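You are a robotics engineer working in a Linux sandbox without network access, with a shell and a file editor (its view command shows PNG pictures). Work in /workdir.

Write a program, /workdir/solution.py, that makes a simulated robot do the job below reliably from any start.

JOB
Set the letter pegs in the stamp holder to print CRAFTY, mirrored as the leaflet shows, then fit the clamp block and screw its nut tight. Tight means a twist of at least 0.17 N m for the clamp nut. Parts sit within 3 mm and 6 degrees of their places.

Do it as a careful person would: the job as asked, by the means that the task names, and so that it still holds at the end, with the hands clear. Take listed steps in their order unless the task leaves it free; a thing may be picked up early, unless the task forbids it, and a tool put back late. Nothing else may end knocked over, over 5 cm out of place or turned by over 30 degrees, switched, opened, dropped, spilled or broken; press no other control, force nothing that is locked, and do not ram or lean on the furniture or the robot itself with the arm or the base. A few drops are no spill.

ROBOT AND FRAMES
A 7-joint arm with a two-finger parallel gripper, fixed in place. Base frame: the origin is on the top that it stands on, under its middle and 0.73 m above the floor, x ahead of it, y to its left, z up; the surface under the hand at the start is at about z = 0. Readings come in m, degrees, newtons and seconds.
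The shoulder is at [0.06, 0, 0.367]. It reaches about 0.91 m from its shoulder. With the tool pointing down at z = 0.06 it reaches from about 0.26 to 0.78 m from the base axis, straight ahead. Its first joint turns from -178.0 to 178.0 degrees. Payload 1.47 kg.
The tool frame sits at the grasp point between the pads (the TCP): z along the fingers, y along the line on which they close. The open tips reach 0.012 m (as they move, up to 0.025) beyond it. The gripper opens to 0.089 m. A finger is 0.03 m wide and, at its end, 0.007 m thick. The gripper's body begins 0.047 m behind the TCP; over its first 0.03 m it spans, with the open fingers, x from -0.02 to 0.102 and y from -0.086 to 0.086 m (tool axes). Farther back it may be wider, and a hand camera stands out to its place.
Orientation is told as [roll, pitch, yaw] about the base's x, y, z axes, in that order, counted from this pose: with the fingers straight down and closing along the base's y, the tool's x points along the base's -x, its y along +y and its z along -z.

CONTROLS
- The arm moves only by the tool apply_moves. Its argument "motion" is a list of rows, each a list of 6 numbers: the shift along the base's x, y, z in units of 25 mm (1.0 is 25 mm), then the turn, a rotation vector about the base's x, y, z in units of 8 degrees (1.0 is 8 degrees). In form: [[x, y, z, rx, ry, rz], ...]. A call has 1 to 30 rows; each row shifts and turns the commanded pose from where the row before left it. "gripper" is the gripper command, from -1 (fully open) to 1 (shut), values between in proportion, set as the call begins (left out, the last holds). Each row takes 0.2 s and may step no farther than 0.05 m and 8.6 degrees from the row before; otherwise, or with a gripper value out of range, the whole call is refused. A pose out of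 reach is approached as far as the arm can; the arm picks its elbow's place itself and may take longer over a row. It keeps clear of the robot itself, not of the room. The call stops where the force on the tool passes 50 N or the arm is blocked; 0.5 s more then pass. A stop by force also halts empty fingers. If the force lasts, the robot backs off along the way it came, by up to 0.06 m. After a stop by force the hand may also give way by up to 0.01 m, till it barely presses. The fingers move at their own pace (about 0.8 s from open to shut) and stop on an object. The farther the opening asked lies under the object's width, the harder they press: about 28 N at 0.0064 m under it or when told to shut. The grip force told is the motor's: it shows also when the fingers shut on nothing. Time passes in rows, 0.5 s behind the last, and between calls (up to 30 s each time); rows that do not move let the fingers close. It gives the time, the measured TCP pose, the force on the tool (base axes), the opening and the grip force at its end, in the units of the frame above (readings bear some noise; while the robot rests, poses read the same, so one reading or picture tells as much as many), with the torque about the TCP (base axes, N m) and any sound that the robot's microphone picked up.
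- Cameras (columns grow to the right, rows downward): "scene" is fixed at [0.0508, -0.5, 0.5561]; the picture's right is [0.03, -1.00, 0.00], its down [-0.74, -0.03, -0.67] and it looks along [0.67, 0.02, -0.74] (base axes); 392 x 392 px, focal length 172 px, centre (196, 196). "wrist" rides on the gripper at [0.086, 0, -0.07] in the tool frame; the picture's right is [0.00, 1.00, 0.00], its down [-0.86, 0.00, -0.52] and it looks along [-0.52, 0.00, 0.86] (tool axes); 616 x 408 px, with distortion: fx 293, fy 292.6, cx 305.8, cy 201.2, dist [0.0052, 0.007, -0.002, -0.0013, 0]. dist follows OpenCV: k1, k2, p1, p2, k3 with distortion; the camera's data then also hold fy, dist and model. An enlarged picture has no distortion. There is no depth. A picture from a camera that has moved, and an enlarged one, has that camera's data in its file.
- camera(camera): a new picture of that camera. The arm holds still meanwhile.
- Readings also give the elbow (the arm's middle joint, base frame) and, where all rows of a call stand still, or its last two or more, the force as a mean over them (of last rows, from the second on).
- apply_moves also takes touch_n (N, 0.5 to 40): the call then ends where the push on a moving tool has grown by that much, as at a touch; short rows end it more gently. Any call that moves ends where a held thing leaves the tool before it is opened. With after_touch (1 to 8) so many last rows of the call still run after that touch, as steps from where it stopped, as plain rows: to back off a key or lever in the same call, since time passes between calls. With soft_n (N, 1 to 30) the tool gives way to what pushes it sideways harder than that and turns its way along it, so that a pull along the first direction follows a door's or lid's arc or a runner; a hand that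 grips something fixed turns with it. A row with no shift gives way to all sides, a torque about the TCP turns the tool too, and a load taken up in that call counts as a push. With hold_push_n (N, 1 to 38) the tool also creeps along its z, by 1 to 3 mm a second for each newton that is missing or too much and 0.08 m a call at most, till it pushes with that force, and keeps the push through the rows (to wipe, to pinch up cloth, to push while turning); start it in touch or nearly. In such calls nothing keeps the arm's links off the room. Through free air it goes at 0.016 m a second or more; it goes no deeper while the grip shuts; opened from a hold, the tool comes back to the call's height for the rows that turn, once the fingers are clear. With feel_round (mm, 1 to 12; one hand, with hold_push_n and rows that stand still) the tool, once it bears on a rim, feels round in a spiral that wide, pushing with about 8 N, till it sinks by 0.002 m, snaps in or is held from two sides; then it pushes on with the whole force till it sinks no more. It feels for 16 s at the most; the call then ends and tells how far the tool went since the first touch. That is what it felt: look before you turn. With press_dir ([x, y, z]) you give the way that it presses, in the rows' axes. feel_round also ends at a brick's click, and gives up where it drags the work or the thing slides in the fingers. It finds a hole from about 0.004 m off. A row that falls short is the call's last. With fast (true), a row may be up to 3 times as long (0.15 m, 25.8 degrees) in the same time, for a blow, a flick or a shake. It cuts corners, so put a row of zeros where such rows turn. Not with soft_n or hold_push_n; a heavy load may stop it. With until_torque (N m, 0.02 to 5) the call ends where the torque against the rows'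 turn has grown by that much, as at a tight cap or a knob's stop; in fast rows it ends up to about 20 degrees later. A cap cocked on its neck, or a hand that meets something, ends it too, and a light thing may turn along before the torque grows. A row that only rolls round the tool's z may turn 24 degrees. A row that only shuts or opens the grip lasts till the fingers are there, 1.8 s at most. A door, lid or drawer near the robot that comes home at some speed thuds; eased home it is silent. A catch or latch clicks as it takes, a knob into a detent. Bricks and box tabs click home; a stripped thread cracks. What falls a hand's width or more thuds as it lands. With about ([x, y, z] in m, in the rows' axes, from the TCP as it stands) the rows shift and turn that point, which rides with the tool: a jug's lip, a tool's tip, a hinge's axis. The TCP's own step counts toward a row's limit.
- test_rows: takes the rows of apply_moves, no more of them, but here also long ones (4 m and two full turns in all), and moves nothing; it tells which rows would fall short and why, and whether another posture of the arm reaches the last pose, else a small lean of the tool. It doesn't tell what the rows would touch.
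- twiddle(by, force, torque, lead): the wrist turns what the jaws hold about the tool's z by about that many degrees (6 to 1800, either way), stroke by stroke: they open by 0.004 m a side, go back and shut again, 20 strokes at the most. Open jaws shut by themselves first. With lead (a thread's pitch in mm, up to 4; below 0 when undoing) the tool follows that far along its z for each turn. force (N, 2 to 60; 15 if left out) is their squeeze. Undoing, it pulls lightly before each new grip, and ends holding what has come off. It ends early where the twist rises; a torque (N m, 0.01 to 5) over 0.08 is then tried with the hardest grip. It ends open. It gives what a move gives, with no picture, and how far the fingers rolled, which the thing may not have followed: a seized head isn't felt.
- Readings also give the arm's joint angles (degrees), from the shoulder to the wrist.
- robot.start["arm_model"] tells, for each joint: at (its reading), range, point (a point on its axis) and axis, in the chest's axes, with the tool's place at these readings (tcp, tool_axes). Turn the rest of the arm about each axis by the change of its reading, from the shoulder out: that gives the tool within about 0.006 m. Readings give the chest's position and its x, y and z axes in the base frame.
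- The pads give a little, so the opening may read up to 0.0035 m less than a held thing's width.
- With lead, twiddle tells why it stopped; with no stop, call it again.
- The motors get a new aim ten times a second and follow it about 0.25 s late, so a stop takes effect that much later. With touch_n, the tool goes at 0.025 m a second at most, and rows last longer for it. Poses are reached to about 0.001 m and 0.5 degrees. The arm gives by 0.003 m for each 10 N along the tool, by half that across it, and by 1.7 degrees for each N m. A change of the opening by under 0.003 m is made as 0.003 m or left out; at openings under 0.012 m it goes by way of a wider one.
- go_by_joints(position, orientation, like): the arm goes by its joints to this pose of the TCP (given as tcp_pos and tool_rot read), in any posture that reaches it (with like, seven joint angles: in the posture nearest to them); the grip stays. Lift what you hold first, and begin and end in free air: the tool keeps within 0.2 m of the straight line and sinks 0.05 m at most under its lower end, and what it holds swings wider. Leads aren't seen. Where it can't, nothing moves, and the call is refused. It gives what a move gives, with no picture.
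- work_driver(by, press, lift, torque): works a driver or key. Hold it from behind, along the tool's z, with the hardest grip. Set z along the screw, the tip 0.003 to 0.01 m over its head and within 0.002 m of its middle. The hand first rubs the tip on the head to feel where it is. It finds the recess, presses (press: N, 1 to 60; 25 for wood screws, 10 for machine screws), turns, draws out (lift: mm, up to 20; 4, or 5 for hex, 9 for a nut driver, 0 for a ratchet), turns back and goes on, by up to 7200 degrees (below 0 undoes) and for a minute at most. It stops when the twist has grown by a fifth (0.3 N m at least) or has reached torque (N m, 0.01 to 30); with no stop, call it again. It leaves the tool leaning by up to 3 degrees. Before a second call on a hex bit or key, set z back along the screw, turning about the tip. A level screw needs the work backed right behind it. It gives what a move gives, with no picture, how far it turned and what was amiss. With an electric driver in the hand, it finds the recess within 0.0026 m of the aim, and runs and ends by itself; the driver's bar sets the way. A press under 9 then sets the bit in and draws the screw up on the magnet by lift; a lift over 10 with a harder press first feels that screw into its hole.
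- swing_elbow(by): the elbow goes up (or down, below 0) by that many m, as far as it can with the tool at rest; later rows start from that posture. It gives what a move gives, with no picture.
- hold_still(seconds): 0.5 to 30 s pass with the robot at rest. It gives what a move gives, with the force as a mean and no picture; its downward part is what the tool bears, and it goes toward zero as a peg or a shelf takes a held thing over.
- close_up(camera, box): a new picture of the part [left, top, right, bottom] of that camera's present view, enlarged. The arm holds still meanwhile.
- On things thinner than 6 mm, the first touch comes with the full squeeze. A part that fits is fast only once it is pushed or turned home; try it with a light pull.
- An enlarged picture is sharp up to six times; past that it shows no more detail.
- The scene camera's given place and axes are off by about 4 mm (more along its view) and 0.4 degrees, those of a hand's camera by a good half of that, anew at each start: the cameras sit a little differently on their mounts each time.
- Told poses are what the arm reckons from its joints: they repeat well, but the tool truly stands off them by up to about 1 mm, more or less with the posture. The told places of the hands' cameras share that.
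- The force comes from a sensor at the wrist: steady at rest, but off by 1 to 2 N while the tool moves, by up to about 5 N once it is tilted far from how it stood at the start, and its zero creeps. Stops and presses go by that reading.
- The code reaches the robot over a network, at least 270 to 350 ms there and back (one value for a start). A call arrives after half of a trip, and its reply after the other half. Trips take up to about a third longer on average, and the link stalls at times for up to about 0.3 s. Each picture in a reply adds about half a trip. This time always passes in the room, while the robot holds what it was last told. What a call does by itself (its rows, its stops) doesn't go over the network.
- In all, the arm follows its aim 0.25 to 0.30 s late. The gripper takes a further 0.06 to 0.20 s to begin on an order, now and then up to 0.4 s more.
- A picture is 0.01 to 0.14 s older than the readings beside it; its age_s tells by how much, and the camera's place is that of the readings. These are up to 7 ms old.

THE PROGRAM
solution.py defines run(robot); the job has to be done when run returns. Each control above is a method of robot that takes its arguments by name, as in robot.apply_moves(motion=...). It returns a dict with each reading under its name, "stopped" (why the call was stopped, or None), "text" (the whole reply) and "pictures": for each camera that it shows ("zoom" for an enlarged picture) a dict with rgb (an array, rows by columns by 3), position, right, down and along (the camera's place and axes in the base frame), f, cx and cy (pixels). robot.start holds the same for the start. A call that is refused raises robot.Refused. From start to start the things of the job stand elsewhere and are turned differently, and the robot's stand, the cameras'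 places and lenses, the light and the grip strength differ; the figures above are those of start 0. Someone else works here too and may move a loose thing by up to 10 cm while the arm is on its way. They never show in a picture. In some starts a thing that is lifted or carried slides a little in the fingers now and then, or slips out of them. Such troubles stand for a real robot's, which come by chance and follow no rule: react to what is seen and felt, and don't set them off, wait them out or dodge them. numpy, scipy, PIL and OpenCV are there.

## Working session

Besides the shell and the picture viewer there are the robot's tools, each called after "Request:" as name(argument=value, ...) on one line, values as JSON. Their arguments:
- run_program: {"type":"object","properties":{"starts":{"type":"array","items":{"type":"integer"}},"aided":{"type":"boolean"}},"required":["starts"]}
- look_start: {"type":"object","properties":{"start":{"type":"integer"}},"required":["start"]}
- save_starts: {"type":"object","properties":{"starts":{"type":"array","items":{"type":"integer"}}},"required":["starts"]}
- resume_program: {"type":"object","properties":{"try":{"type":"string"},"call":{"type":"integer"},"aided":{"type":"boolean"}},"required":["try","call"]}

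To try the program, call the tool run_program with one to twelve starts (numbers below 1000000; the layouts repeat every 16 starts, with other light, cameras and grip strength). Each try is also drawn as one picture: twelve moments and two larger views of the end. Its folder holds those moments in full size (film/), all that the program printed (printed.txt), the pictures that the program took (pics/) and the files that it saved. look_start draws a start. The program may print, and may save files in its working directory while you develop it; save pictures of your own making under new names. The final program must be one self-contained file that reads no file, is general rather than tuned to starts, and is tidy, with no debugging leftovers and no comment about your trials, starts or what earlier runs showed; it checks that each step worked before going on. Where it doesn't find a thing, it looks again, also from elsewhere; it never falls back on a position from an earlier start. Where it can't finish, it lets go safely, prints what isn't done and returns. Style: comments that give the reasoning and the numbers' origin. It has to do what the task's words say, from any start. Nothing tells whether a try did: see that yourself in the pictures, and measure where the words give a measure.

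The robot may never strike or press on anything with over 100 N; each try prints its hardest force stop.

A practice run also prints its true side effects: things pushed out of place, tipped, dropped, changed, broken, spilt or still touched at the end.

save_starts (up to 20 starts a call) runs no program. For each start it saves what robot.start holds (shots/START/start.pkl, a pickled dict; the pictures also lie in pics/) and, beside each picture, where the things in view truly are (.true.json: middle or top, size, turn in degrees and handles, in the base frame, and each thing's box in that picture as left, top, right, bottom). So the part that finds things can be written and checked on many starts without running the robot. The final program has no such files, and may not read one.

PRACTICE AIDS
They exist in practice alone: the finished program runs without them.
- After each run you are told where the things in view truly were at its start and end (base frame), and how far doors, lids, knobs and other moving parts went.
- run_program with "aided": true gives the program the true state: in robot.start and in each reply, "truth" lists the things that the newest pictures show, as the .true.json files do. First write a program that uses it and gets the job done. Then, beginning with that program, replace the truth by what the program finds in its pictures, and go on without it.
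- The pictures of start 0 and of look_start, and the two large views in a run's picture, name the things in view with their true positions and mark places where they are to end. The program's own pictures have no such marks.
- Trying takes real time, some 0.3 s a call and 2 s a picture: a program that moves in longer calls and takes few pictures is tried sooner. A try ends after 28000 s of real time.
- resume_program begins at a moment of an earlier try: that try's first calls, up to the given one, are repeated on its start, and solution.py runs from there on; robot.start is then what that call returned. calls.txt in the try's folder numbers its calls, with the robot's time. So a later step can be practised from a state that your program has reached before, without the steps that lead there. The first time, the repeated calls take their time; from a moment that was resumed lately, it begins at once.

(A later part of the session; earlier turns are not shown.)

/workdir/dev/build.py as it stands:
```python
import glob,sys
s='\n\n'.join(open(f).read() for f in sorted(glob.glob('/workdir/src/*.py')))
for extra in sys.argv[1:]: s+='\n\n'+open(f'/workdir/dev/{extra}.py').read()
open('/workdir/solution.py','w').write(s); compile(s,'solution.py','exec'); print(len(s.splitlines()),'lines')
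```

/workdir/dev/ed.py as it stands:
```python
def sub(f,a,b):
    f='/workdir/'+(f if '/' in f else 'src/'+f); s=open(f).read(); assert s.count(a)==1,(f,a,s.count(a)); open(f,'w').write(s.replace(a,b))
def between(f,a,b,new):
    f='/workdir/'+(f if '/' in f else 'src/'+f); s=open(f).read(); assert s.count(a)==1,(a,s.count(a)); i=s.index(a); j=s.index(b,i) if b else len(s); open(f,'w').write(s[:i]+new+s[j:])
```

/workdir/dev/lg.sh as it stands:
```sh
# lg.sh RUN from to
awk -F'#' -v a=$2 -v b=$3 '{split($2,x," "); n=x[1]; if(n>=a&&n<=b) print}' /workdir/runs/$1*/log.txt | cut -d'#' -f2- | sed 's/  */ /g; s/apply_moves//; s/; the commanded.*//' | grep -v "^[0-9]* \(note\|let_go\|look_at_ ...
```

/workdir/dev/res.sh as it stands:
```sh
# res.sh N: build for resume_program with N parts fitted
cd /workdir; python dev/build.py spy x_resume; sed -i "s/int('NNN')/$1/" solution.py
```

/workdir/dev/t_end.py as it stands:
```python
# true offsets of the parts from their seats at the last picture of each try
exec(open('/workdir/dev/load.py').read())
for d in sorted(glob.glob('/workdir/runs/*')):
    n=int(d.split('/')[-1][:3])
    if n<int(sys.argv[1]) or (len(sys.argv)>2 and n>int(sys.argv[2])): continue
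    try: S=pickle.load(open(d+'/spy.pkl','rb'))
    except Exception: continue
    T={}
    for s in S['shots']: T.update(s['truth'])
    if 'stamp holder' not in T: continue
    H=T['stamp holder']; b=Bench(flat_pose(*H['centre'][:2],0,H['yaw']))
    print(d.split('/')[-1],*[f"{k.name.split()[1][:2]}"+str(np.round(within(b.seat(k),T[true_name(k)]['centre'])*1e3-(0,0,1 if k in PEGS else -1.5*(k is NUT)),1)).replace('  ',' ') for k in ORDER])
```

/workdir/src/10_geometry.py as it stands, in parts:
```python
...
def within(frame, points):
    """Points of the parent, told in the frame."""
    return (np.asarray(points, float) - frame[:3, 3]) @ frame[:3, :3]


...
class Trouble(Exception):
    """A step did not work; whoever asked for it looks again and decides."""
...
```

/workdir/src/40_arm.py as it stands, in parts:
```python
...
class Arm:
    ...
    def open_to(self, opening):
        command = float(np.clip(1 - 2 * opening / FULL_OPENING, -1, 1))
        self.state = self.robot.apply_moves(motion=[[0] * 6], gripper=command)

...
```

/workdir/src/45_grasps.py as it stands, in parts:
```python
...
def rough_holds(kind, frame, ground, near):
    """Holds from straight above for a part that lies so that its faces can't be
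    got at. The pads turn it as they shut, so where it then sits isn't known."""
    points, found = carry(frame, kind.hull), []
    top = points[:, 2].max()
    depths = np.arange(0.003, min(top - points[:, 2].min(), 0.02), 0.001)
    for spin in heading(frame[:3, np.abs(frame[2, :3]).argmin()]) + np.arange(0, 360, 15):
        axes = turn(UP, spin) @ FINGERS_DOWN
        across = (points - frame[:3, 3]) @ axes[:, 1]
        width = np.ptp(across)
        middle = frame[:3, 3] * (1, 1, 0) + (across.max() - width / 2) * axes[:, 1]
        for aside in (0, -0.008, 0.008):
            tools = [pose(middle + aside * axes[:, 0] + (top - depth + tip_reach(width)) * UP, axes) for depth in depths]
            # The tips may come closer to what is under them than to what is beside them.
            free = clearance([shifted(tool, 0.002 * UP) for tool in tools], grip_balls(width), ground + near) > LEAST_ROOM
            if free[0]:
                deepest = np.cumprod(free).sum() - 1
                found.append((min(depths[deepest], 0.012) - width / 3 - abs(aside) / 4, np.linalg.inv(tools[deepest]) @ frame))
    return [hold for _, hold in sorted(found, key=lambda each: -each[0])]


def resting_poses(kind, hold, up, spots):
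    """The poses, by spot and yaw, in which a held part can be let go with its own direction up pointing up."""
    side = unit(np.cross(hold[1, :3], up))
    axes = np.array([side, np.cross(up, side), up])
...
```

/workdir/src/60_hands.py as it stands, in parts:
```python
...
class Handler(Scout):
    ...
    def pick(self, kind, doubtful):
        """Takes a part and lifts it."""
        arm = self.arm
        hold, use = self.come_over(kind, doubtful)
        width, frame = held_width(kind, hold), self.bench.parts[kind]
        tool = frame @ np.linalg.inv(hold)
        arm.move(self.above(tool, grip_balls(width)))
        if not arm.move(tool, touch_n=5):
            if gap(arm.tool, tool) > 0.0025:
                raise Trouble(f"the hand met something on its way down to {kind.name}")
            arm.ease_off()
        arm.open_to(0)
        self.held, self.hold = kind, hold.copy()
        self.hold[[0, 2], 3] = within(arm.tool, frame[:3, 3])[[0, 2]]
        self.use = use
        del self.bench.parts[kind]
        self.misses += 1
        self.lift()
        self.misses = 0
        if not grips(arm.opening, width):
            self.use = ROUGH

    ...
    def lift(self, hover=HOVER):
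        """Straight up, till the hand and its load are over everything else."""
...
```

```bash
cd /workdir && cp -r src backup/src_$(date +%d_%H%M) && python - <<'EOF'
exec(open('/workdir/dev/ed.py').read())
sub('45_grasps.py', '''        across = (points - frame[:3, 3]) @ axes[:, 1]
        width = np.ptp(across)
''', '''        along, across = ((points - frame[:3, 3]) @ axes[:, :2]).T
        width = np.ptp(across)
''')
sub('45_grasps.py', '''        for aside in (0, -0.008, 0.008):
''', '''        # From 20 mm aside the pads take a part by its edge alone, and pass beside the stud.
        for aside in (0, -0.008, 0.008, -0.02, 0.02, -0.023, 0.023):
''')
sub('45_grasps.py', '''            if free[0]:
                deepest = np.cumprod(free).sum() - 1
                found.append((min(depths[deepest], 0.012) - width / 3 - abs(aside) / 4, np.linalg.inv(tools[deepest]) @ frame))
''', '''            deepest = np.cumprod(free).sum() - 1
            met = across[(np.abs(along - aside) < 0.014) & (points[:, 2] > top - depths[deepest] + 0.002)]
            if free[0] and met.size:
                # Pads that don't get down to where the part is widest tend to ride up its slopes.
                slope = max(width - np.ptp(met) - 0.002, 0)
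                worth = min(depths[deepest], 0.012) - width / 3 - abs(aside) / 4 - 5 * slope
                found.append((worth, np.linalg.inv(tools[deepest]) @ frame))
''')
sub('60_hands.py', '''        arm.open_to(0)
        self.held, self.hold = kind, hold.copy()
        self.hold[[0, 2], 3] = within(arm.tool, frame[:3, 3])[[0, 2]]
        self.use = use
        del self.bench.parts[kind]
        self.misses += 1
        self.lift()
''', '''        arm.open_to(0)
        del self.bench.parts[kind]
        self.misses += 1
        # What is thinner than the part may be the stud or a rail, and must not be lifted.
        if arm.opening < 2 * kind.half.min() - 0.002:
            raise Trouble(f"the fingers have missed {kind.name}")
        self.held, self.hold, self.use = kind, hold.copy(), use
        self.hold[[0, 2], 3] = within(arm.tool, frame[:3, 3])[[0, 2]]
        self.lift()
''')
EOF
grep -h "gripper': 1.0" runs/0[2-4]*/log.txt | sed 's/.* w\(0\.[0-9]*\).*/\1/' | awk '{printf "%.0f\n", $1*1000}' | sort -n | uniq -c | tr '\n' ';'; echo; cat dev/t_block.py | head -40
```

```text
     93 0;      4 1;      5 2;      1 9;      1 12;    114 16;      1 19;    502 20;    199 24;     84 25;     25 36;      1 40;     14 50;
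# which realistic drops leave a part that can't be taken, and what is in the way. t_block.py seed count
src=open('/workdir/dev/t_plan.py').read(); exec(src[:src.index('def one(')])
def scene(seed):
    rng=np.random.default_rng(seed); n=seed%16; d=data(n); h,mount,g=C[n]; mat=h.copy(); mat[2,3]=0
    T=d['truth']['stamp leaflet']; B=Bench(mat); B.holder=h; B.leaflet=flat_pose(*T['centre'][:2],0,T['yaw'])@pose((0,-.1,0))
    i=rng.integers(8); kind=ORDER[i]
    for k in KINDS:
        t=d['truth'][true_name(k)]; B.parts[k]=B.seat(k) if k in ORDER[:i] else laid_flat(k,flat_pose(*t['centre'],t['yaw'])@pose(axes=turn(EX,90*(t['tilt']>45))),mat)
    a,b=B.parts[kind][:3,3],B.seat(kind)[:3,3]
    while True:
        p=a+min(1,rng.uniform(0,1.3))*(b-a)+rng.normal(0,.025,3)
        f=laid_flat(kind,pose(p*(1,1,0)+(0,0,.02),Rotation.random(random_state=rng).as_matrix()),mat)
        room=min(box_distance(*bx,carry(f,kind.hull)).min() for bx in B.obstacles(kind))
        edges=np.vstack([carry(B.parts[k],k.hull) for k in KINDS if k is not kind])
        if len(sys.argv)>3 and room>.004: continue
        if room>0.0003 and box_distance(f,kind.half,edges).min()>0 and abs(beyond_mat(mat,f[:3,3]))>.015: break
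    B.parts[kind]=f
    W=Mock(R(n)); W.bench=B; W.fitted=list(ORDER[:i]); W.arm.follow([])
    return W,kind,room
def can(W,kind):
    e=W.bench.parts[kind]
    for hold,use in itertools.islice(W.grasps(kind),40):
        tool,balls=e@np.linalg.inv(hold),grip_balls(held_width(kind,hold))
        if W.route(W.above(tool,balls),[tool]): return use
def one(seed):
    W,kind,room=scene(seed); B=W.bench
    use=can(W,kind); why=''
    if not use:
        why='other'
        for k in sorted(KINDS,key=lambda k:gap(B.parts[k],B.parts[kind]))[1:4]:
            if k in W.fitted: continue
            f=B.parts.pop(k); u=can(W,kind); B.parts[k]=f
            if u:
                why=('job part' if k in ORDER else 'spare')+('' if can(W,k) else ' blocked too'); break
    return seed,kind.name,use,why,np.round(within(B.mat,B.parts[kind][:3,3])*1e3),np.round(B.parts[kind][2,:3]),round(room*1e3),round(np.hypot(*B.parts[kind][:2,3]),2)
if __name__=='__main__':
    import collections,os
    res=Pool(os.cpu_count()).map(one,range(int(sys.argv[1]),int(sys.argv[1])+int(sys.argv[2])),chunksize=4)
    print(collections.Counter((r[2],r[3]) for r in res))
    for r in res:
```

```bash
cd /workdir && sh dev/res.sh 2 && python -c "import ast;ast.parse(open('solution.py').read())"
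```

```text
2155 lines
```

Request:
resume_program(try="041_start83", call=298, aided=true)

```text
start 83: the program ran to its end; ended at 1655 s after 378 calls; force stops 0; side effects: none; picture: runs/043_start83/film.png
truly, at the start (base frame, m): red letter peg middle [0.747, -0.062, 0.018], turned -26.0 degrees; white letter peg middle [0.431, 0.042, 0.024], turned 1.0 degrees; orange letter peg middle [0.669, -0.154, 0.024], turned 134.0 degrees; blue letter peg middle [0.625, 0.073, 0.01], turned -70.0 degrees; yellow letter peg middle [0.842, -0.24, 0.018], turned 128.0 degrees; green letter peg middle [0.432, -0.103, 0.024], turned -115.0 degrees; clamp block middle [0.71, -0.14, 0.016], turned -36.0 degrees; clamp nut middle [0.571, 0.032, 0.012], turned 62.0 degrees; purple letter peg middle [0.407, 0.159, 0.024], turned 45.0 degrees; stamp leaflet middle [0.718, 0.145, 0.133], turned -45.0 degrees; stamp holder middle [0.52, -0.053, 0.033], turned -45.0 degrees; stamp project board middle [0.52, -0.053, 0.007], turned -45.0 degrees
truly, at the end (base frame, m): red letter peg middle [0.471, -0.005, 0.046], turned -45.0 degrees; white letter peg middle [0.483, -0.016, 0.046], turned -45.0 degrees; orange letter peg middle [0.494, -0.027, 0.046], turned -45.0 degrees; blue letter peg middle [0.505, -0.039, 0.046], turned -45.0 degrees; yellow letter peg middle [0.516, -0.05, 0.046], turned -45.0 degrees; green letter peg middle [0.527, -0.061, 0.046], turned -45.0 degrees; clamp block middle [0.552, -0.087, 0.038], turned -45.0 degrees; purple letter peg middle [0.407, 0.159, 0.024], turned 45.0 degrees; stamp leaflet middle [0.718, 0.145, 0.133], turned -45.0 degrees; stamp holder middle [0.52, -0.053, 0.033], turned -45.0 degrees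; stamp project board middle [0.52, -0.053, 0.007], turned -45.0 degrees
Setback: peg F is not in the fingers.
The stamp is set and its nut is tight.
t 1654 cpu 64 calls 376
```

```bash
cd /workdir && sh dev/lg.sh 043 39 150 2>/dev/null | cut -c1-200 | grep -v "askew x1" | head -60; python dev/t_end.py 43
```

```text
39 ~ askew x3 peg F 0.94 [ 92. 99. 14. 50. 100.] at [27.9 0.5 40.9] err [-0.8 -0.6 -0.1] dyaw -0.0 tilt 90/90
39 pick peg F
39 examine peg F
48 ~ askew x3 peg F 0.86 [82. 99. 13. 43. 96.] at [27.8 0.3 40.9] err [-1.1 -0.7 -0.1] dyaw 0.1 tilt 90/90
52 = peg F 0.81 at [27.8 0.4 40.9] err [-1. -0.7 -0.1] dyaw 0.2 tilt 90/90
52 = rough w 42 hold [ 8. 0. 24.3] pitch 0
54 .  {'touch_n': 5} z0.0652 w0.0561 F [-1.11, -0.1, 0.32] q7 79 
55 .  {'gripper': 1.0} z0.0693 w0.0352 F [-2.51, 0.09, 6.23] q7 79 
56 .  {'touch_n': 12} z0.0844 w0.0000 F [-1.2, 0.0, 0.2] q7 80 stopped in row 1: the held thing left the tool; th 
56 !! peg F is not in the fingers
56 recover
59 search peg F
63 = peg P 0.96 at [140. -69.3 23. ] 
63 make_out peg F
63 examine peg F
72 ~ askew x3 peg F 0.88 [ 81. 100. 16. 50. 100.] at [29. 2.4 40.9] err [-0.8 -0.1 -0.1] dyaw -0.6 tilt 90/90
72 pick peg F
72 examine peg F
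81 ~ askew x3 peg F 0.88 [83. 96. 18. 50. 95.] at [28.7 2.1 40.7] err [-1.1 -0.1 -0.3] dyaw -0.6 tilt 90/90
85 = peg F 0.84 at [29.1 2.7 40.7] err [-0.4 0. -0.3] dyaw -0.4 tilt 90/90
85 = rough w 36 hold [-20. -1. 24.1] pitch 0
87 .  {'touch_n': 5} z0.0649 w0.0499 F [-1.4, -0.06, 0.32] q7 -55 
88 .  {'gripper': 1.0} z0.0652 w0.0361 F [-1.82, 0.28, 2.06] q7 -55 
89 .  {'touch_n': 12} z0.1096 w0.0361 F [-1.38, 0.02, 0.15] q7 -55 
89 set_down
89 put_aside
91 leave_here
92 .  {'touch_n': 3} z0.0424 w0.0361 F [-1.2, -0.2, 0.2] q7 -148 stopped in row 3: touch
95 search peg F
99 = peg E 0.90 at [-229.8 70.8 23. ] 
99 = clamp nut 0.89 at [-24.7 96.8 13.5] err [-1.9 0.4 0. ] dyaw -61.2 tilt 0/0
99 = peg A 0.78 at [-16.2 162.9 10. ] err [-2.2 0.6 0. ] dyaw 0.3 tilt 90/90
99 = clamp block 0.71 at [193.8 73.8 16. ] err [-2.3 1.9 0. ] dyaw -0.5 tilt 0/0
99 review
102 ~ seated 0.98 [99. 97. 0. 50. 69.]
102 = True [1. 0.1 0. ] err [-0.6 -0.1 0. ] dyaw 0.7 tilt 0/0
102 ~ seated 0.97 [ 96. 100. 9. 50. 100.]
102 = True [0.9 0. 0. ] err [-0.5 -0.4 0. ] dyaw 0.7 tilt 0/0
102 pick peg F
102 examine peg F
111 ~ askew x3 peg F 0.91 [ 90. 100. 0. 37. 100.] at [-117.9 109.3 16.4] err [-1.1 -0. 0.4] dyaw 1.0 tilt 90/90
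115 = peg F 0.87 at [-117.6 109.2 16. ] err [-1. -0.3 0. ] dyaw 0.3 tilt 90/90
115 = turning w 16 hold [-2. 0. 21.] pitch 0
117 .  {'touch_n': 5} z0.0371 w0.0304 F [-1.36, 0.09, 0.32] q7 93 
118 .  {'gripper': 1.0} z0.0372 w0.0161 F [-1.43, 0.12, 0.47] q7 93 
119 .  {'touch_n': 12} z0.1040 w0.0161 F [-1.49, 0.07, 0.17] q7 96 
119 set_down
119 bring_over_spot
122 ~ held 0.76 [ 84. 100. 0. 0. 100.] was [-1.7 0. 21.2] true [-3. 0.4 20.7]
122 = hold [-1.7 0. 21.2] swivel -90.0 err [ 0.5 -0.3 -0.5] dyaw -0.1 tilt 90/90
122 = peg A 0.69 at [-15.9 162.4 10. ] err [-2.4 0.1 0. ] dyaw -0.0 tilt 90/90
124 .  {'touch_n': 4} z0.0370 w0.0156 F [-2.76, -0.02, 4.36] q7 84 stopped in row 4: touch
127 pick peg F
127 examine peg F
136 ~ askew x3 peg F 0.97 [ 98. 95. 0. 50. 100.] at [-141.2 89.7 16.6] err [-0.6 -0.5 0.6] dyaw 0.0 tilt 90/90
140 = peg F 1.01 at [-141.2 89.5 16. ] err [-0.8 -0.6 0. ] dyaw 0.1 tilt 90/90
140 = turning w 16 hold [-2. 0. 23.] pitch 20
142 .  {'touch_n': 5} z0.0367 w0.0299 F [-1.35, 0.47, 0.37] q7 -39 
143 .  {'gripper': 1.0} z0.0368 w0.0156 F [-1.39, 0.43, 0.48] q7 -39 
144 .  {'touch_n': 12} z0.1036 w0.0156 F [-1.4, 0.29, 0.3] q7 -46 
043_start83 Y[-0.6 -0.7 0. ] T[-0.3 -0.  0. ] F[-0.8 -0.  0. ] A[-0.5 -0.7 0. ] R[-0.9 -0.7 0. ] C[-1.4 -0.7 0. ] bl[-0.3 -1.4 0. ] nu[ 0.1 -0.7 -0. ]
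```

View /workdir/runs/043_start83/film.png

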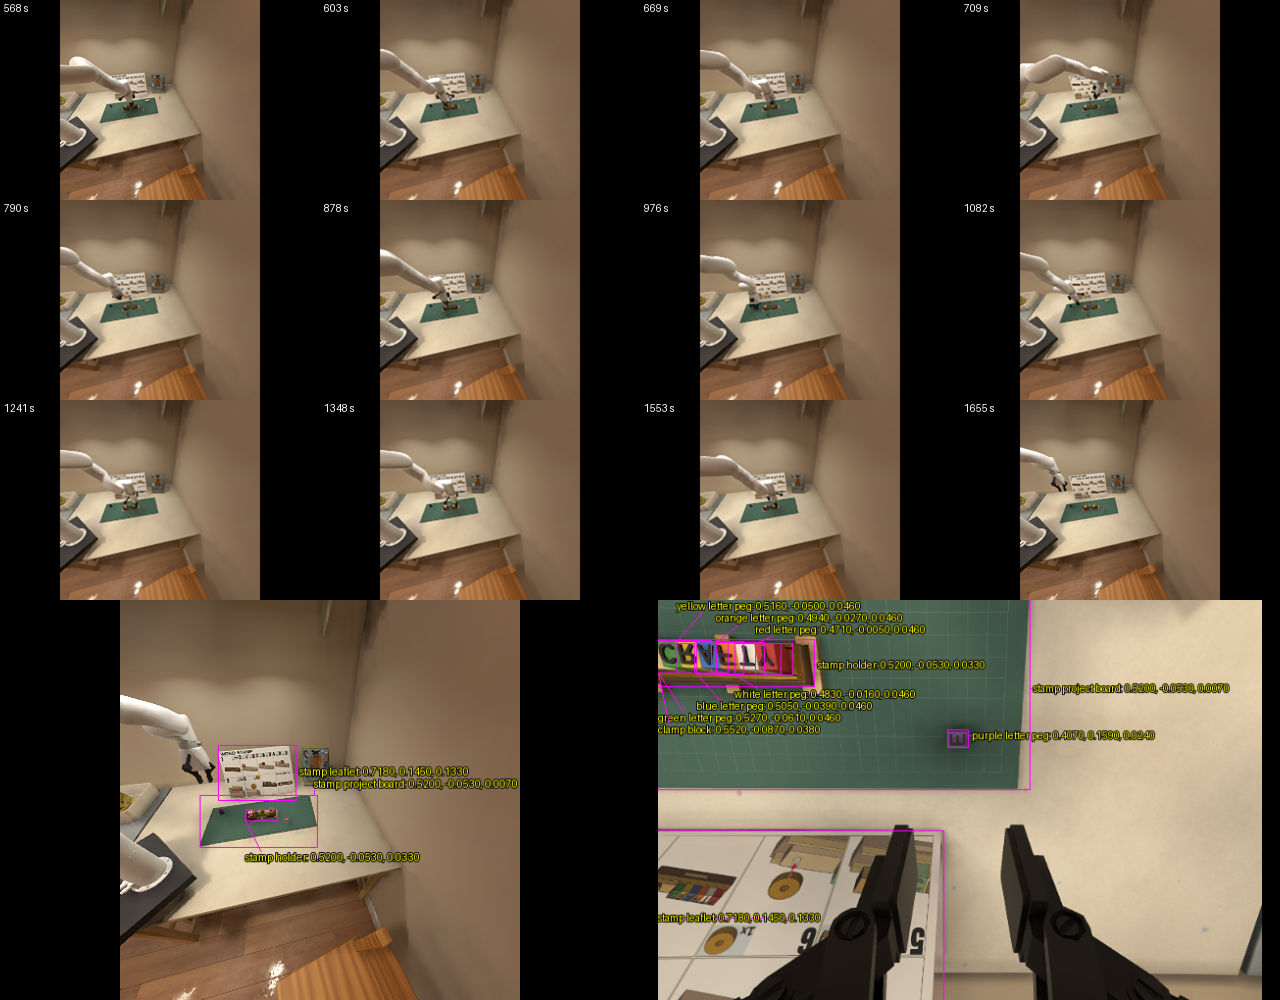

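```bash
cd /workdir; cat dev/build.py; cat src/10_geometry.py src/20_pictures.py src/25_bench.py
```

```text
import glob,sys
s='\n\n'.join(open(f).read() for f in sorted(glob.glob('/workdir/src/*.py')))
for extra in sys.argv[1:]: s+='\n\n'+open(f'/workdir/dev/{extra}.py').read()
open('/workdir/solution.py','w').write(s); compile(s,'solution.py','exec'); print(len(s.splitlines()),'lines')
import contextlib
import itertools

import cv2
import numpy as np
from scipy.optimize import least_squares
from scipy.spatial.transform import Rotation

# ---------------------------------------------------------------- geometry
# Poses are 4 x 4 matrices, lengths are in m and angles in degrees.

EX, EY, UP = np.eye(3)
FINGERS_DOWN = np.diag([-1.0, 1.0, -1.0])   # the tool's axes at tool_rot = 0


def pose(position=(0, 0, 0), axes=None):
    result = np.eye(4)
    result[:3, 3] = position
    if axes is not None:
        result[:3, :3] = axes
    return result


def turn(axis, degrees):
    return Rotation.from_rotvec(np.multiply(axis, degrees), degrees=True).as_matrix()


def flat_pose(x, y, z, yaw):
    return pose((x, y, z), turn(UP, yaw))


def shifted(frame, shift):
    return pose(shift) @ frame


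def carry(frame, points):
    """Points given in a frame, told in that frame's parent."""
    return np.asarray(points, float) @ frame[:3, :3].T + frame[:3, 3]


def within(frame, points):
    """Points of the parent, told in the frame."""
    return (np.asarray(points, float) - frame[:3, 3]) @ frame[:3, :3]


def unit(vector):
    return vector / np.maximum(np.linalg.norm(vector, axis=-1, keepdims=True), 1e-12)


def wrap(degrees):
    return (degrees + 180) % 360 - 180


def heading(vector):
    return np.degrees(np.arctan2(vector[..., 1], vector[..., 0]))


def angle(a, b):
    return np.degrees(np.arccos(np.clip(np.sum(unit(a) * unit(b), -1), -1, 1)))


def swing(a, b):
    """The shortest rotation that takes direction a to direction b."""
    return turn(unit(np.cross(a, b + 1e-9 * np.array([1, 2, 3]))), angle(a, b))


def turn_between(a, b):
    return Rotation.from_matrix(b[:3, :3] @ a[:3, :3].T).as_rotvec(degrees=True)


def nearest_turned(frames, other):
    return min(frames, key=lambda frame: np.linalg.norm(turn_between(other, frame)))


def gap(a, b):
    return np.linalg.norm(a[:3, 3] - b[:3, 3])


def slab(x, y, z):
    """A box, as its pose and half sizes, from its ranges along the three axes."""
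    ranges = np.array([x, y, z], float)
    return pose(ranges.mean(1)), np.abs(ranges[:, 1] - ranges[:, 0]) / 2


def moved(frame, boxes):
    return [(frame @ box, half) for box, half in boxes]


def box_distance(frame, half, points):
    outside = np.abs(within(frame, points)) - half
    return np.linalg.norm(np.maximum(outside, 0), axis=-1) + np.minimum(outside.max(-1), 0)


class Trouble(Exception):
    """A step did not work; whoever asked for it looks again and decides."""


class HemmedIn(Trouble):
    """The fingers find no room round a part."""


class Hopeless(Exception):
    """Trying again would not help."""


# ---------------------------------------------------------------- pictures

def ramp(value, low, high):
    return np.clip((value - low) / (high - low), 0, 1)


class Picture:
    """A picture without distortion. Blinds are boxes that hide what is behind."""

    def __init__(self, data, mount=np.eye(4), gains=1.0, blinds=()):
        # What is overexposed has lost the camera's colour cast along with its own colour.
        gains = 1 + (gains - 1) * ramp(np.float32(data["rgb"]).min(-1, keepdims=True), 250, 190)
        self.rgb = cv2.GaussianBlur(np.float32(data["rgb"] * gains), (0, 0), 0.7)
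        self.told = pose(data["position"], np.transpose([data["right"], data["down"], data["along"]]))
        self.camera = self.told @ mount
        self.focal = data["f"]
        self.centre = np.array([data["cx"], data["cy"]]) - 0.5     # as array indices
        self.blinds = list(blinds)

    @property
    def eye(self):
        return self.camera[:3, 3]

    def pixels(self, points, camera=None):
        local = within(self.camera if camera is None else camera, points)
        return self.centre + self.focal * local[..., :2] / np.maximum(local[..., 2:], 1e-4)

    def pixel_size(self, point):
        return within(self.camera, point)[..., 2] / self.focal

    def on_level(self, pixels, height):
        flat = (np.asarray(pixels) - self.centre) / self.focal
        rays = np.concatenate([flat, np.ones_like(flat[..., :1])], -1) @ self.camera[:3, :3].T
        return self.eye + rays * (height - self.eye[2]) / np.minimum(rays[..., 2:], -1e-3)

    def shows(self, points, blinds=()):
        pixels = self.pixels(points)
        inside = ((pixels > 2) & (pixels < np.array(self.rgb.shape[1::-1]) - 3)).all(-1)
        return inside & ~hidden(self.eye, points, [*self.blinds, *blinds])


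def hidden(eye, points, boxes):
    result = np.zeros(np.shape(points)[:-1], bool)
    for frame, half in boxes:
        start = within(frame, eye)
        way = within(frame, points) - start + 1e-12
        first, last = (-half - start) / way, (half - start) / way
        enters, leaves = np.minimum(first, last).max(-1), np.maximum(first, last).min(-1)
        result |= (enters < leaves) & (leaves > 0) & (enters < 0.997)
    return result


def sample(image, pixels):
    rows = np.float32(pixels).reshape(-1, pixels.shape[-2], 2)
    values = cv2.remap(image, rows, None, cv2.INTER_LINEAR, borderMode=cv2.BORDER_REPLICATE)
    return values.reshape(pixels.shape[:-1] + image.shape[2:])


class Edges:
    """Points along the edges of a solid, each with the edge's direction and the
    normals of the two faces that meet there. A round face has no edges of its
    own: its lines count only where they form the outline. Sided edges are known
    to have the redder side on their left, seen from above."""

    def __init__(self, lines, spacing, sided=False):
        self.sided, rows = sided, []
        for start, end, left, right, is_round in lines:
            start, way = np.array(start, float), np.subtract(end, start)
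            count = max(1, round(np.linalg.norm(way) / spacing))
            rows += [[*(start + way * (k + 0.5) / count), *unit(way), *left, *right, is_round]
                     for k in range(count)]
        rows = np.array(rows)
        self.points, self.ways, self.left, self.right = np.split(rows[:, :12], 4, 1)
        self.is_round = rows[:, 12] > 0

    def seen_from(self, eye):
        """Which points are in sight, and which of these lie on the outline."""
        view = unit(eye[..., None, :] - self.points)
        left, right = np.sum(view * self.left, -1), np.sum(view * self.right, -1)
        outline = left * right < 0
        # Next to a face seen almost edge-on, an inner edge merges with the outline.
        return outline | ((np.minimum(left, right) > 0.12) & ~self.is_round), outline

    def in_picture(self, picture, frame):
        """The points' pixels, and the direction across the edge at each."""
        pixels = picture.pixels(carry(frame, self.points))
        along = unit(picture.pixels(carry(frame, self.points + 1e-4 * self.ways)) - pixels)
        return pixels, along[..., ::-1] * (1, -1)


def prism(section, low, high):
    """The edge lines of an upright prism; the section runs anticlockwise."""
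    lines, count = [], len(section)
    corners = np.c_[section, np.zeros(count)]
    normals = unit(np.cross(np.roll(corners, -1, 0) - corners, UP))
    for k in range(count):
        a, b = corners[k], corners[(k + 1) % count]
        lines += [(a + high * UP, b + high * UP, normals[k], UP, False),
                  (a + low * UP, b + low * UP, normals[k], -UP, False),
                  (a + low * UP, a + high * UP, normals[k], normals[k - 1], count > 4)]
    return lines


def rectangle(half_x, half_y, x=0.0, y=0.0):
    return np.array([(-1, -1), (1, -1), (1, 1), (-1, 1)]) * (half_x, half_y) + (x, y)


def circle(radius, x=0.0, count=24):
    angles = np.arange(count) * 2 * np.pi / count
    return np.c_[x + radius * np.cos(angles), radius * np.sin(angles)]


def nearest_edges(picture, pixels, across, reach, sided):
    """For each point, the offset (pixels) to a change of colour nearby, and how
    clear that is, from 0 to 1. The points first vote for a common shift, so that
    they don't settle on different ones of several parallel edges."""
    steps = int(3 * reach) + 3
    offsets = np.arange(-steps, steps + 1) / 2
    colours = sample(picture.rgb, pixels[:, None] + offsets[:, None] * across[:, None])
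    change = np.gradient(colours, axis=1) * 2
    slope = np.linalg.norm(change, axis=-1) * (change[..., 0] > 0 if sided else 1)
    contrast = slope / (colours.mean(-1) + 25)
    rows = np.arange(len(pixels))

    shifts = np.stack(np.meshgrid(*[np.linspace(-reach, reach, 31)] * 2), -1).reshape(-1, 2)
    expected = shifts[np.linalg.norm(shifts, axis=1) <= reach] @ across.T
    votes = np.minimum(contrast, 0.2)[rows, np.round(2 * expected).astype(int) + steps].sum(1)
    expected = expected[votes.argmax()]

    worth = np.sqrt(contrast) * np.exp(-((offsets - expected[:, None]) / max(reach / 2, 1.5)) ** 2)
    worth = worth[:, 1:-1] * (slope[:, 1:-1] >= slope[:, :-2]) * (slope[:, 1:-1] > slope[:, 2:])
    best = worth.argmax(1) + 1
    before, at, after = (slope[rows, best + k] for k in (-1, 0, 1))
    fine = np.clip((after - before) / np.maximum(2 * at - before - after, 1e-6) / 4, -0.25, 0.25)
    return offsets[best] + fine, ramp(contrast[rows, best], 0.04, 0.14) * (worth.max(1) > 0)


def fit_edges(edges, pictures, model, spreads, reaches, blinds=(), usable=True):
    """Changes a model's numbers, from zero, till its edges lie on the pictures'.

    model(numbers) gives the solid's pose and the correction of the cameras;
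    spreads tell how far each number is expected to be off; reaches (m) tell how
    far each round looks. Gives the numbers and the share of edges confirmed."""
    spreads, numbers = np.array(spreads, float), np.zeros(len(spreads))
    for reach in reaches:
        frame, correction = model(numbers)
        pairs = []
        for picture in pictures:
            picture.camera, kept = picture.camera @ correction, picture.camera
            seen = usable & edges.seen_from(within(frame, picture.eye))[0] & picture.shows(
                carry(frame, edges.points), moved(frame, blinds))
            if seen.any():
                pixels, across = (each[seen] for each in edges.in_picture(picture, frame))
                size = picture.pixel_size(frame[:3, 3])
                offset, clear = nearest_edges(picture, pixels, across, max(reach / size, 1.5), edges.sided)
                pairs.append((picture, edges.points[seen], pixels + offset[:, None] * across,
                              across, clear, max(reach / size / 4, 0.5)))
            picture.camera = kept
        if not pairs:
            return numbers, 0.0

        def misses(numbers):
            frame, correction = model(numbers)
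            return np.concatenate([
                np.sum((p.pixels(carry(frame, points), p.camera @ correction) - found) * across, 1) / noise
                for p, points, found, across, _, noise in pairs])

        clear = np.concatenate([pair[4] for pair in pairs])
        for _ in range(3):
            miss = misses(numbers)
            slopes = np.transpose([(misses(numbers + step) - miss) * 100 for step in np.diag(spreads) / 100])
            # Stray points lose their say; neighbouring points err alike, so four count as one.
            weight = clear / (1 + miss ** 2) / 4
            numbers = numbers - spreads * np.linalg.solve(
                slopes.T @ (slopes * weight[:, None]) + np.eye(len(numbers)),
                slopes.T @ (miss * weight) + numbers / spreads)
    return numbers, np.mean(clear * (np.abs(misses(numbers)) < 2))
# ---------------------------------------------------------------- the mat and the holder
# Their frame has its origin on the table under the middle of both, x toward the
# holder's open end and y toward the leaflet. Sizes were measured in pictures.

MAT_HALF, MAT_TOP = np.array([0.3, 0.13]), 0.006
FLOOR, RAIL_TOP, STUD_TOP, STUD_X = 0.028, 0.040, 0.059, 0.060
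LEAFLET_HALF = 0.21
MAT_COLOUR = np.array([0.69, 1.0, 0.98])        # in light that leaves the table grey


def top_lines(corners, height):
    return [((*a, height), (*b, height), UP, UP, False) for a, b in zip(corners, corners[1:])]


def beyond_mat(mat, points):
    """How far points lie outside the mat."""
    return (np.abs(within(mat, points)[..., :2]) - MAT_HALF).max(-1)


# The holder's clearest edges are those of its brass frame and of the pale cleats round it.
FRAME_LINES = (top_lines([(0.08, 0.0117), (0.08, 0.0147), (-0.08, 0.0147), (-0.08, -0.0147),
                          (0.08, -0.0147), (0.08, -0.0117)], RAIL_TOP)
               + top_lines([(-0.076, -0.009), (-0.076, 0.009)], RAIL_TOP))
CLEAT_LINES = [line for half, x in ((0.00965, -0.08035), (0.0063, 0), (0.00965, 0.08035))
               for line in top_lines(rectangle(half, 0.0263, x)[[0, 1, 2, 3, 0]], 0.014)]
MAT_EDGES = Edges(top_lines([-MAT_HALF, *rectangle(*MAT_HALF)[::-1]], MAT_TOP), 0.01, sided=True)
FRAME_EDGES = Edges(FRAME_LINES, 0.002, sided=True)
HOLDER_EDGES = Edges(FRAME_LINES + CLEAT_LINES, 0.002, sided=True)
HOLDER_BOXES = [slab((-0.082, 0.082), (-0.018, 0.018), (0, FLOOR)),
                slab((-0.08, 0.08), (0.0104, 0.0147), (FLOOR, RAIL_TOP)),
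                slab((-0.08, 0.08), (-0.0147, -0.0104), (FLOOR, RAIL_TOP)),
                slab((-0.08, -0.076), (-0.0104, 0.0104), (FLOOR, RAIL_TOP))]


def mat_likeness(rgb):
    """1 for the mat's blue-green, 0 for the warm colours of the room."""
    red, green, blue = np.log(np.moveaxis(rgb, -1, 0) + 5)
    return ramp(green - red, 0.08, 0.18) * ramp(green - blue, -0.15, -0.05)


def search_mat(pictures, step=0.008):
    """The place where a mat-sized patch of the table is greenest against its
    border, and the share of that patch which is seen to be green."""
    axis = np.arange(-1.0, 1.0, step)
    grid = np.stack([*np.meshgrid(axis, axis), np.full((len(axis),) * 2, MAT_TOP)], -1)
    green = np.float32(np.max([p.shows(grid) * mat_likeness(sample(p.rgb, p.pixels(grid)))
                               for p in pictures], 0))
    size, found = np.round(MAT_HALF / step).astype(int) * 2 + 1, []
    for yaw in range(0, 180, 2):
        turned = sample(green, (carry(flat_pose(0, 0, 0, yaw), grid)[..., :2] - axis[0]) / step)
        inside, wider = (cv2.boxFilter(turned, -1, tuple(map(int, each)), normalize=False)
                         for each in (size, size + 8))
        score = cv2.GaussianBlur(2 * inside - wider, (0, 0), 1)
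        best = np.unravel_index(score.argmax(), score.shape)
        found.append((score[best] / size.prod(), yaw, grid[best] * (1, 1, 0)))
    share, yaw, place = max(found, key=lambda each: each[0])
    # The leaflet faces the robot from beyond the mat.
    return flat_pose(0, 0, 0, yaw) @ flat_pose(*place, 180 * (place[1] < 0)), share


def white_balance(pictures, mat):
    """Gains that take the camera's colour cast out, judged by the mat."""
    grid = np.stack(np.meshgrid(np.linspace(-0.28, 0.28, 30), np.linspace(-0.11, 0.11, 12), MAT_TOP), -1)
    points = carry(mat, grid.reshape(-1, 3))
    colours = np.vstack([sample(p.rgb, p.pixels(points))[p.shows(points)] for p in pictures])
    return MAT_COLOUR / np.median(colours / (colours[:, 1:2] + 1), axis=0)


def fit_mat(pictures, mat):
    def model(numbers):
        return mat @ flat_pose(numbers[0], numbers[1], 0, numbers[2]), np.eye(4)

    numbers, share = fit_edges(MAT_EDGES, pictures, model, (0.02, 0.02, 3), (0.02, 0.012, 0.008, 0.004))
    return model(numbers)[0], share


def fit_holder(pictures, holder):
    """The holder's pose and the error of the camera's mount, which views from
    different sides tell apart. The mount's spreads are the data sheet's."""
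    def model(numbers):
        return holder @ flat_pose(*numbers[:4]), pose(numbers[4:7], turn(numbers[7:], 1))

    spreads = (0.005, 0.005, 0.001, 1, 0.002, 0.002, 0.004, 0.25, 0.25, 0.25)
    reaches = (0.012, 0.006, 0.003, 0.0015, 0.001, 0.0007)
    numbers, share = fit_edges(HOLDER_EDGES, pictures, model, spreads, reaches, HOLDER_BOXES)
    return *model(numbers), share


def follow_holder(picture, holder):
    """The holder as one picture shows it: it has a little play between its
    cleats, and the arm's errors change with its posture."""
    def model(numbers):
        return holder @ flat_pose(numbers[0], numbers[1], 0, numbers[2]), np.eye(4)

    numbers, share = fit_edges(FRAME_EDGES, [picture], model, (0.001, 0.001, 0.3),
                               (0.002, 0.001, 0.0007), HOLDER_BOXES)
    return model(numbers)[0] if share > 0.5 else holder


def find_leaflet(pictures, mat):
    """The pose of the leaflet's foot: the first long, straight edge beyond the mat."""
    along, away = np.arange(-0.36, 0.36, 0.004), np.arange(0.142, 0.26, 0.001)
    grid = np.stack([*np.meshgrid(along, away), np.zeros((len(away), len(along)))], -1)
    contrast = np.zeros(grid.shape[:2], np.float32)
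    for picture in pictures:
        points = carry(mat, grid)
        light = np.log(sample(picture.rgb, picture.pixels(points)).mean(-1) + 20)
        contrast = np.maximum(contrast, ramp(np.abs(np.gradient(light, axis=0)), 0.01, 0.04) * picture.shows(points))
    found = []
    for yaw in np.arange(-10, 10.1, 0.5):
        rows = np.arange(len(away))[:, None] + along * np.tan(np.radians(yaw)) / 0.001
        straight = sample(np.float32(contrast), np.stack(np.broadcast_arrays(np.arange(len(along)), rows), -1))
        share = cv2.blur(straight, (int(2 * LEAFLET_HALF / 0.004), 1), borderType=cv2.BORDER_CONSTANT)
        for row in np.flatnonzero(share.max(1) > 0.6)[:1]:
            column = share[row:row + 3].max(0).argmax()
            found.append((share[row:row + 3].max() - 20 * away[row], yaw, along[column], away[row]))
    if not found:
        return None
    _, yaw, x, y = max(found)
    return mat @ flat_pose(0, y, 0, yaw) @ pose((x, 0, 0))
```

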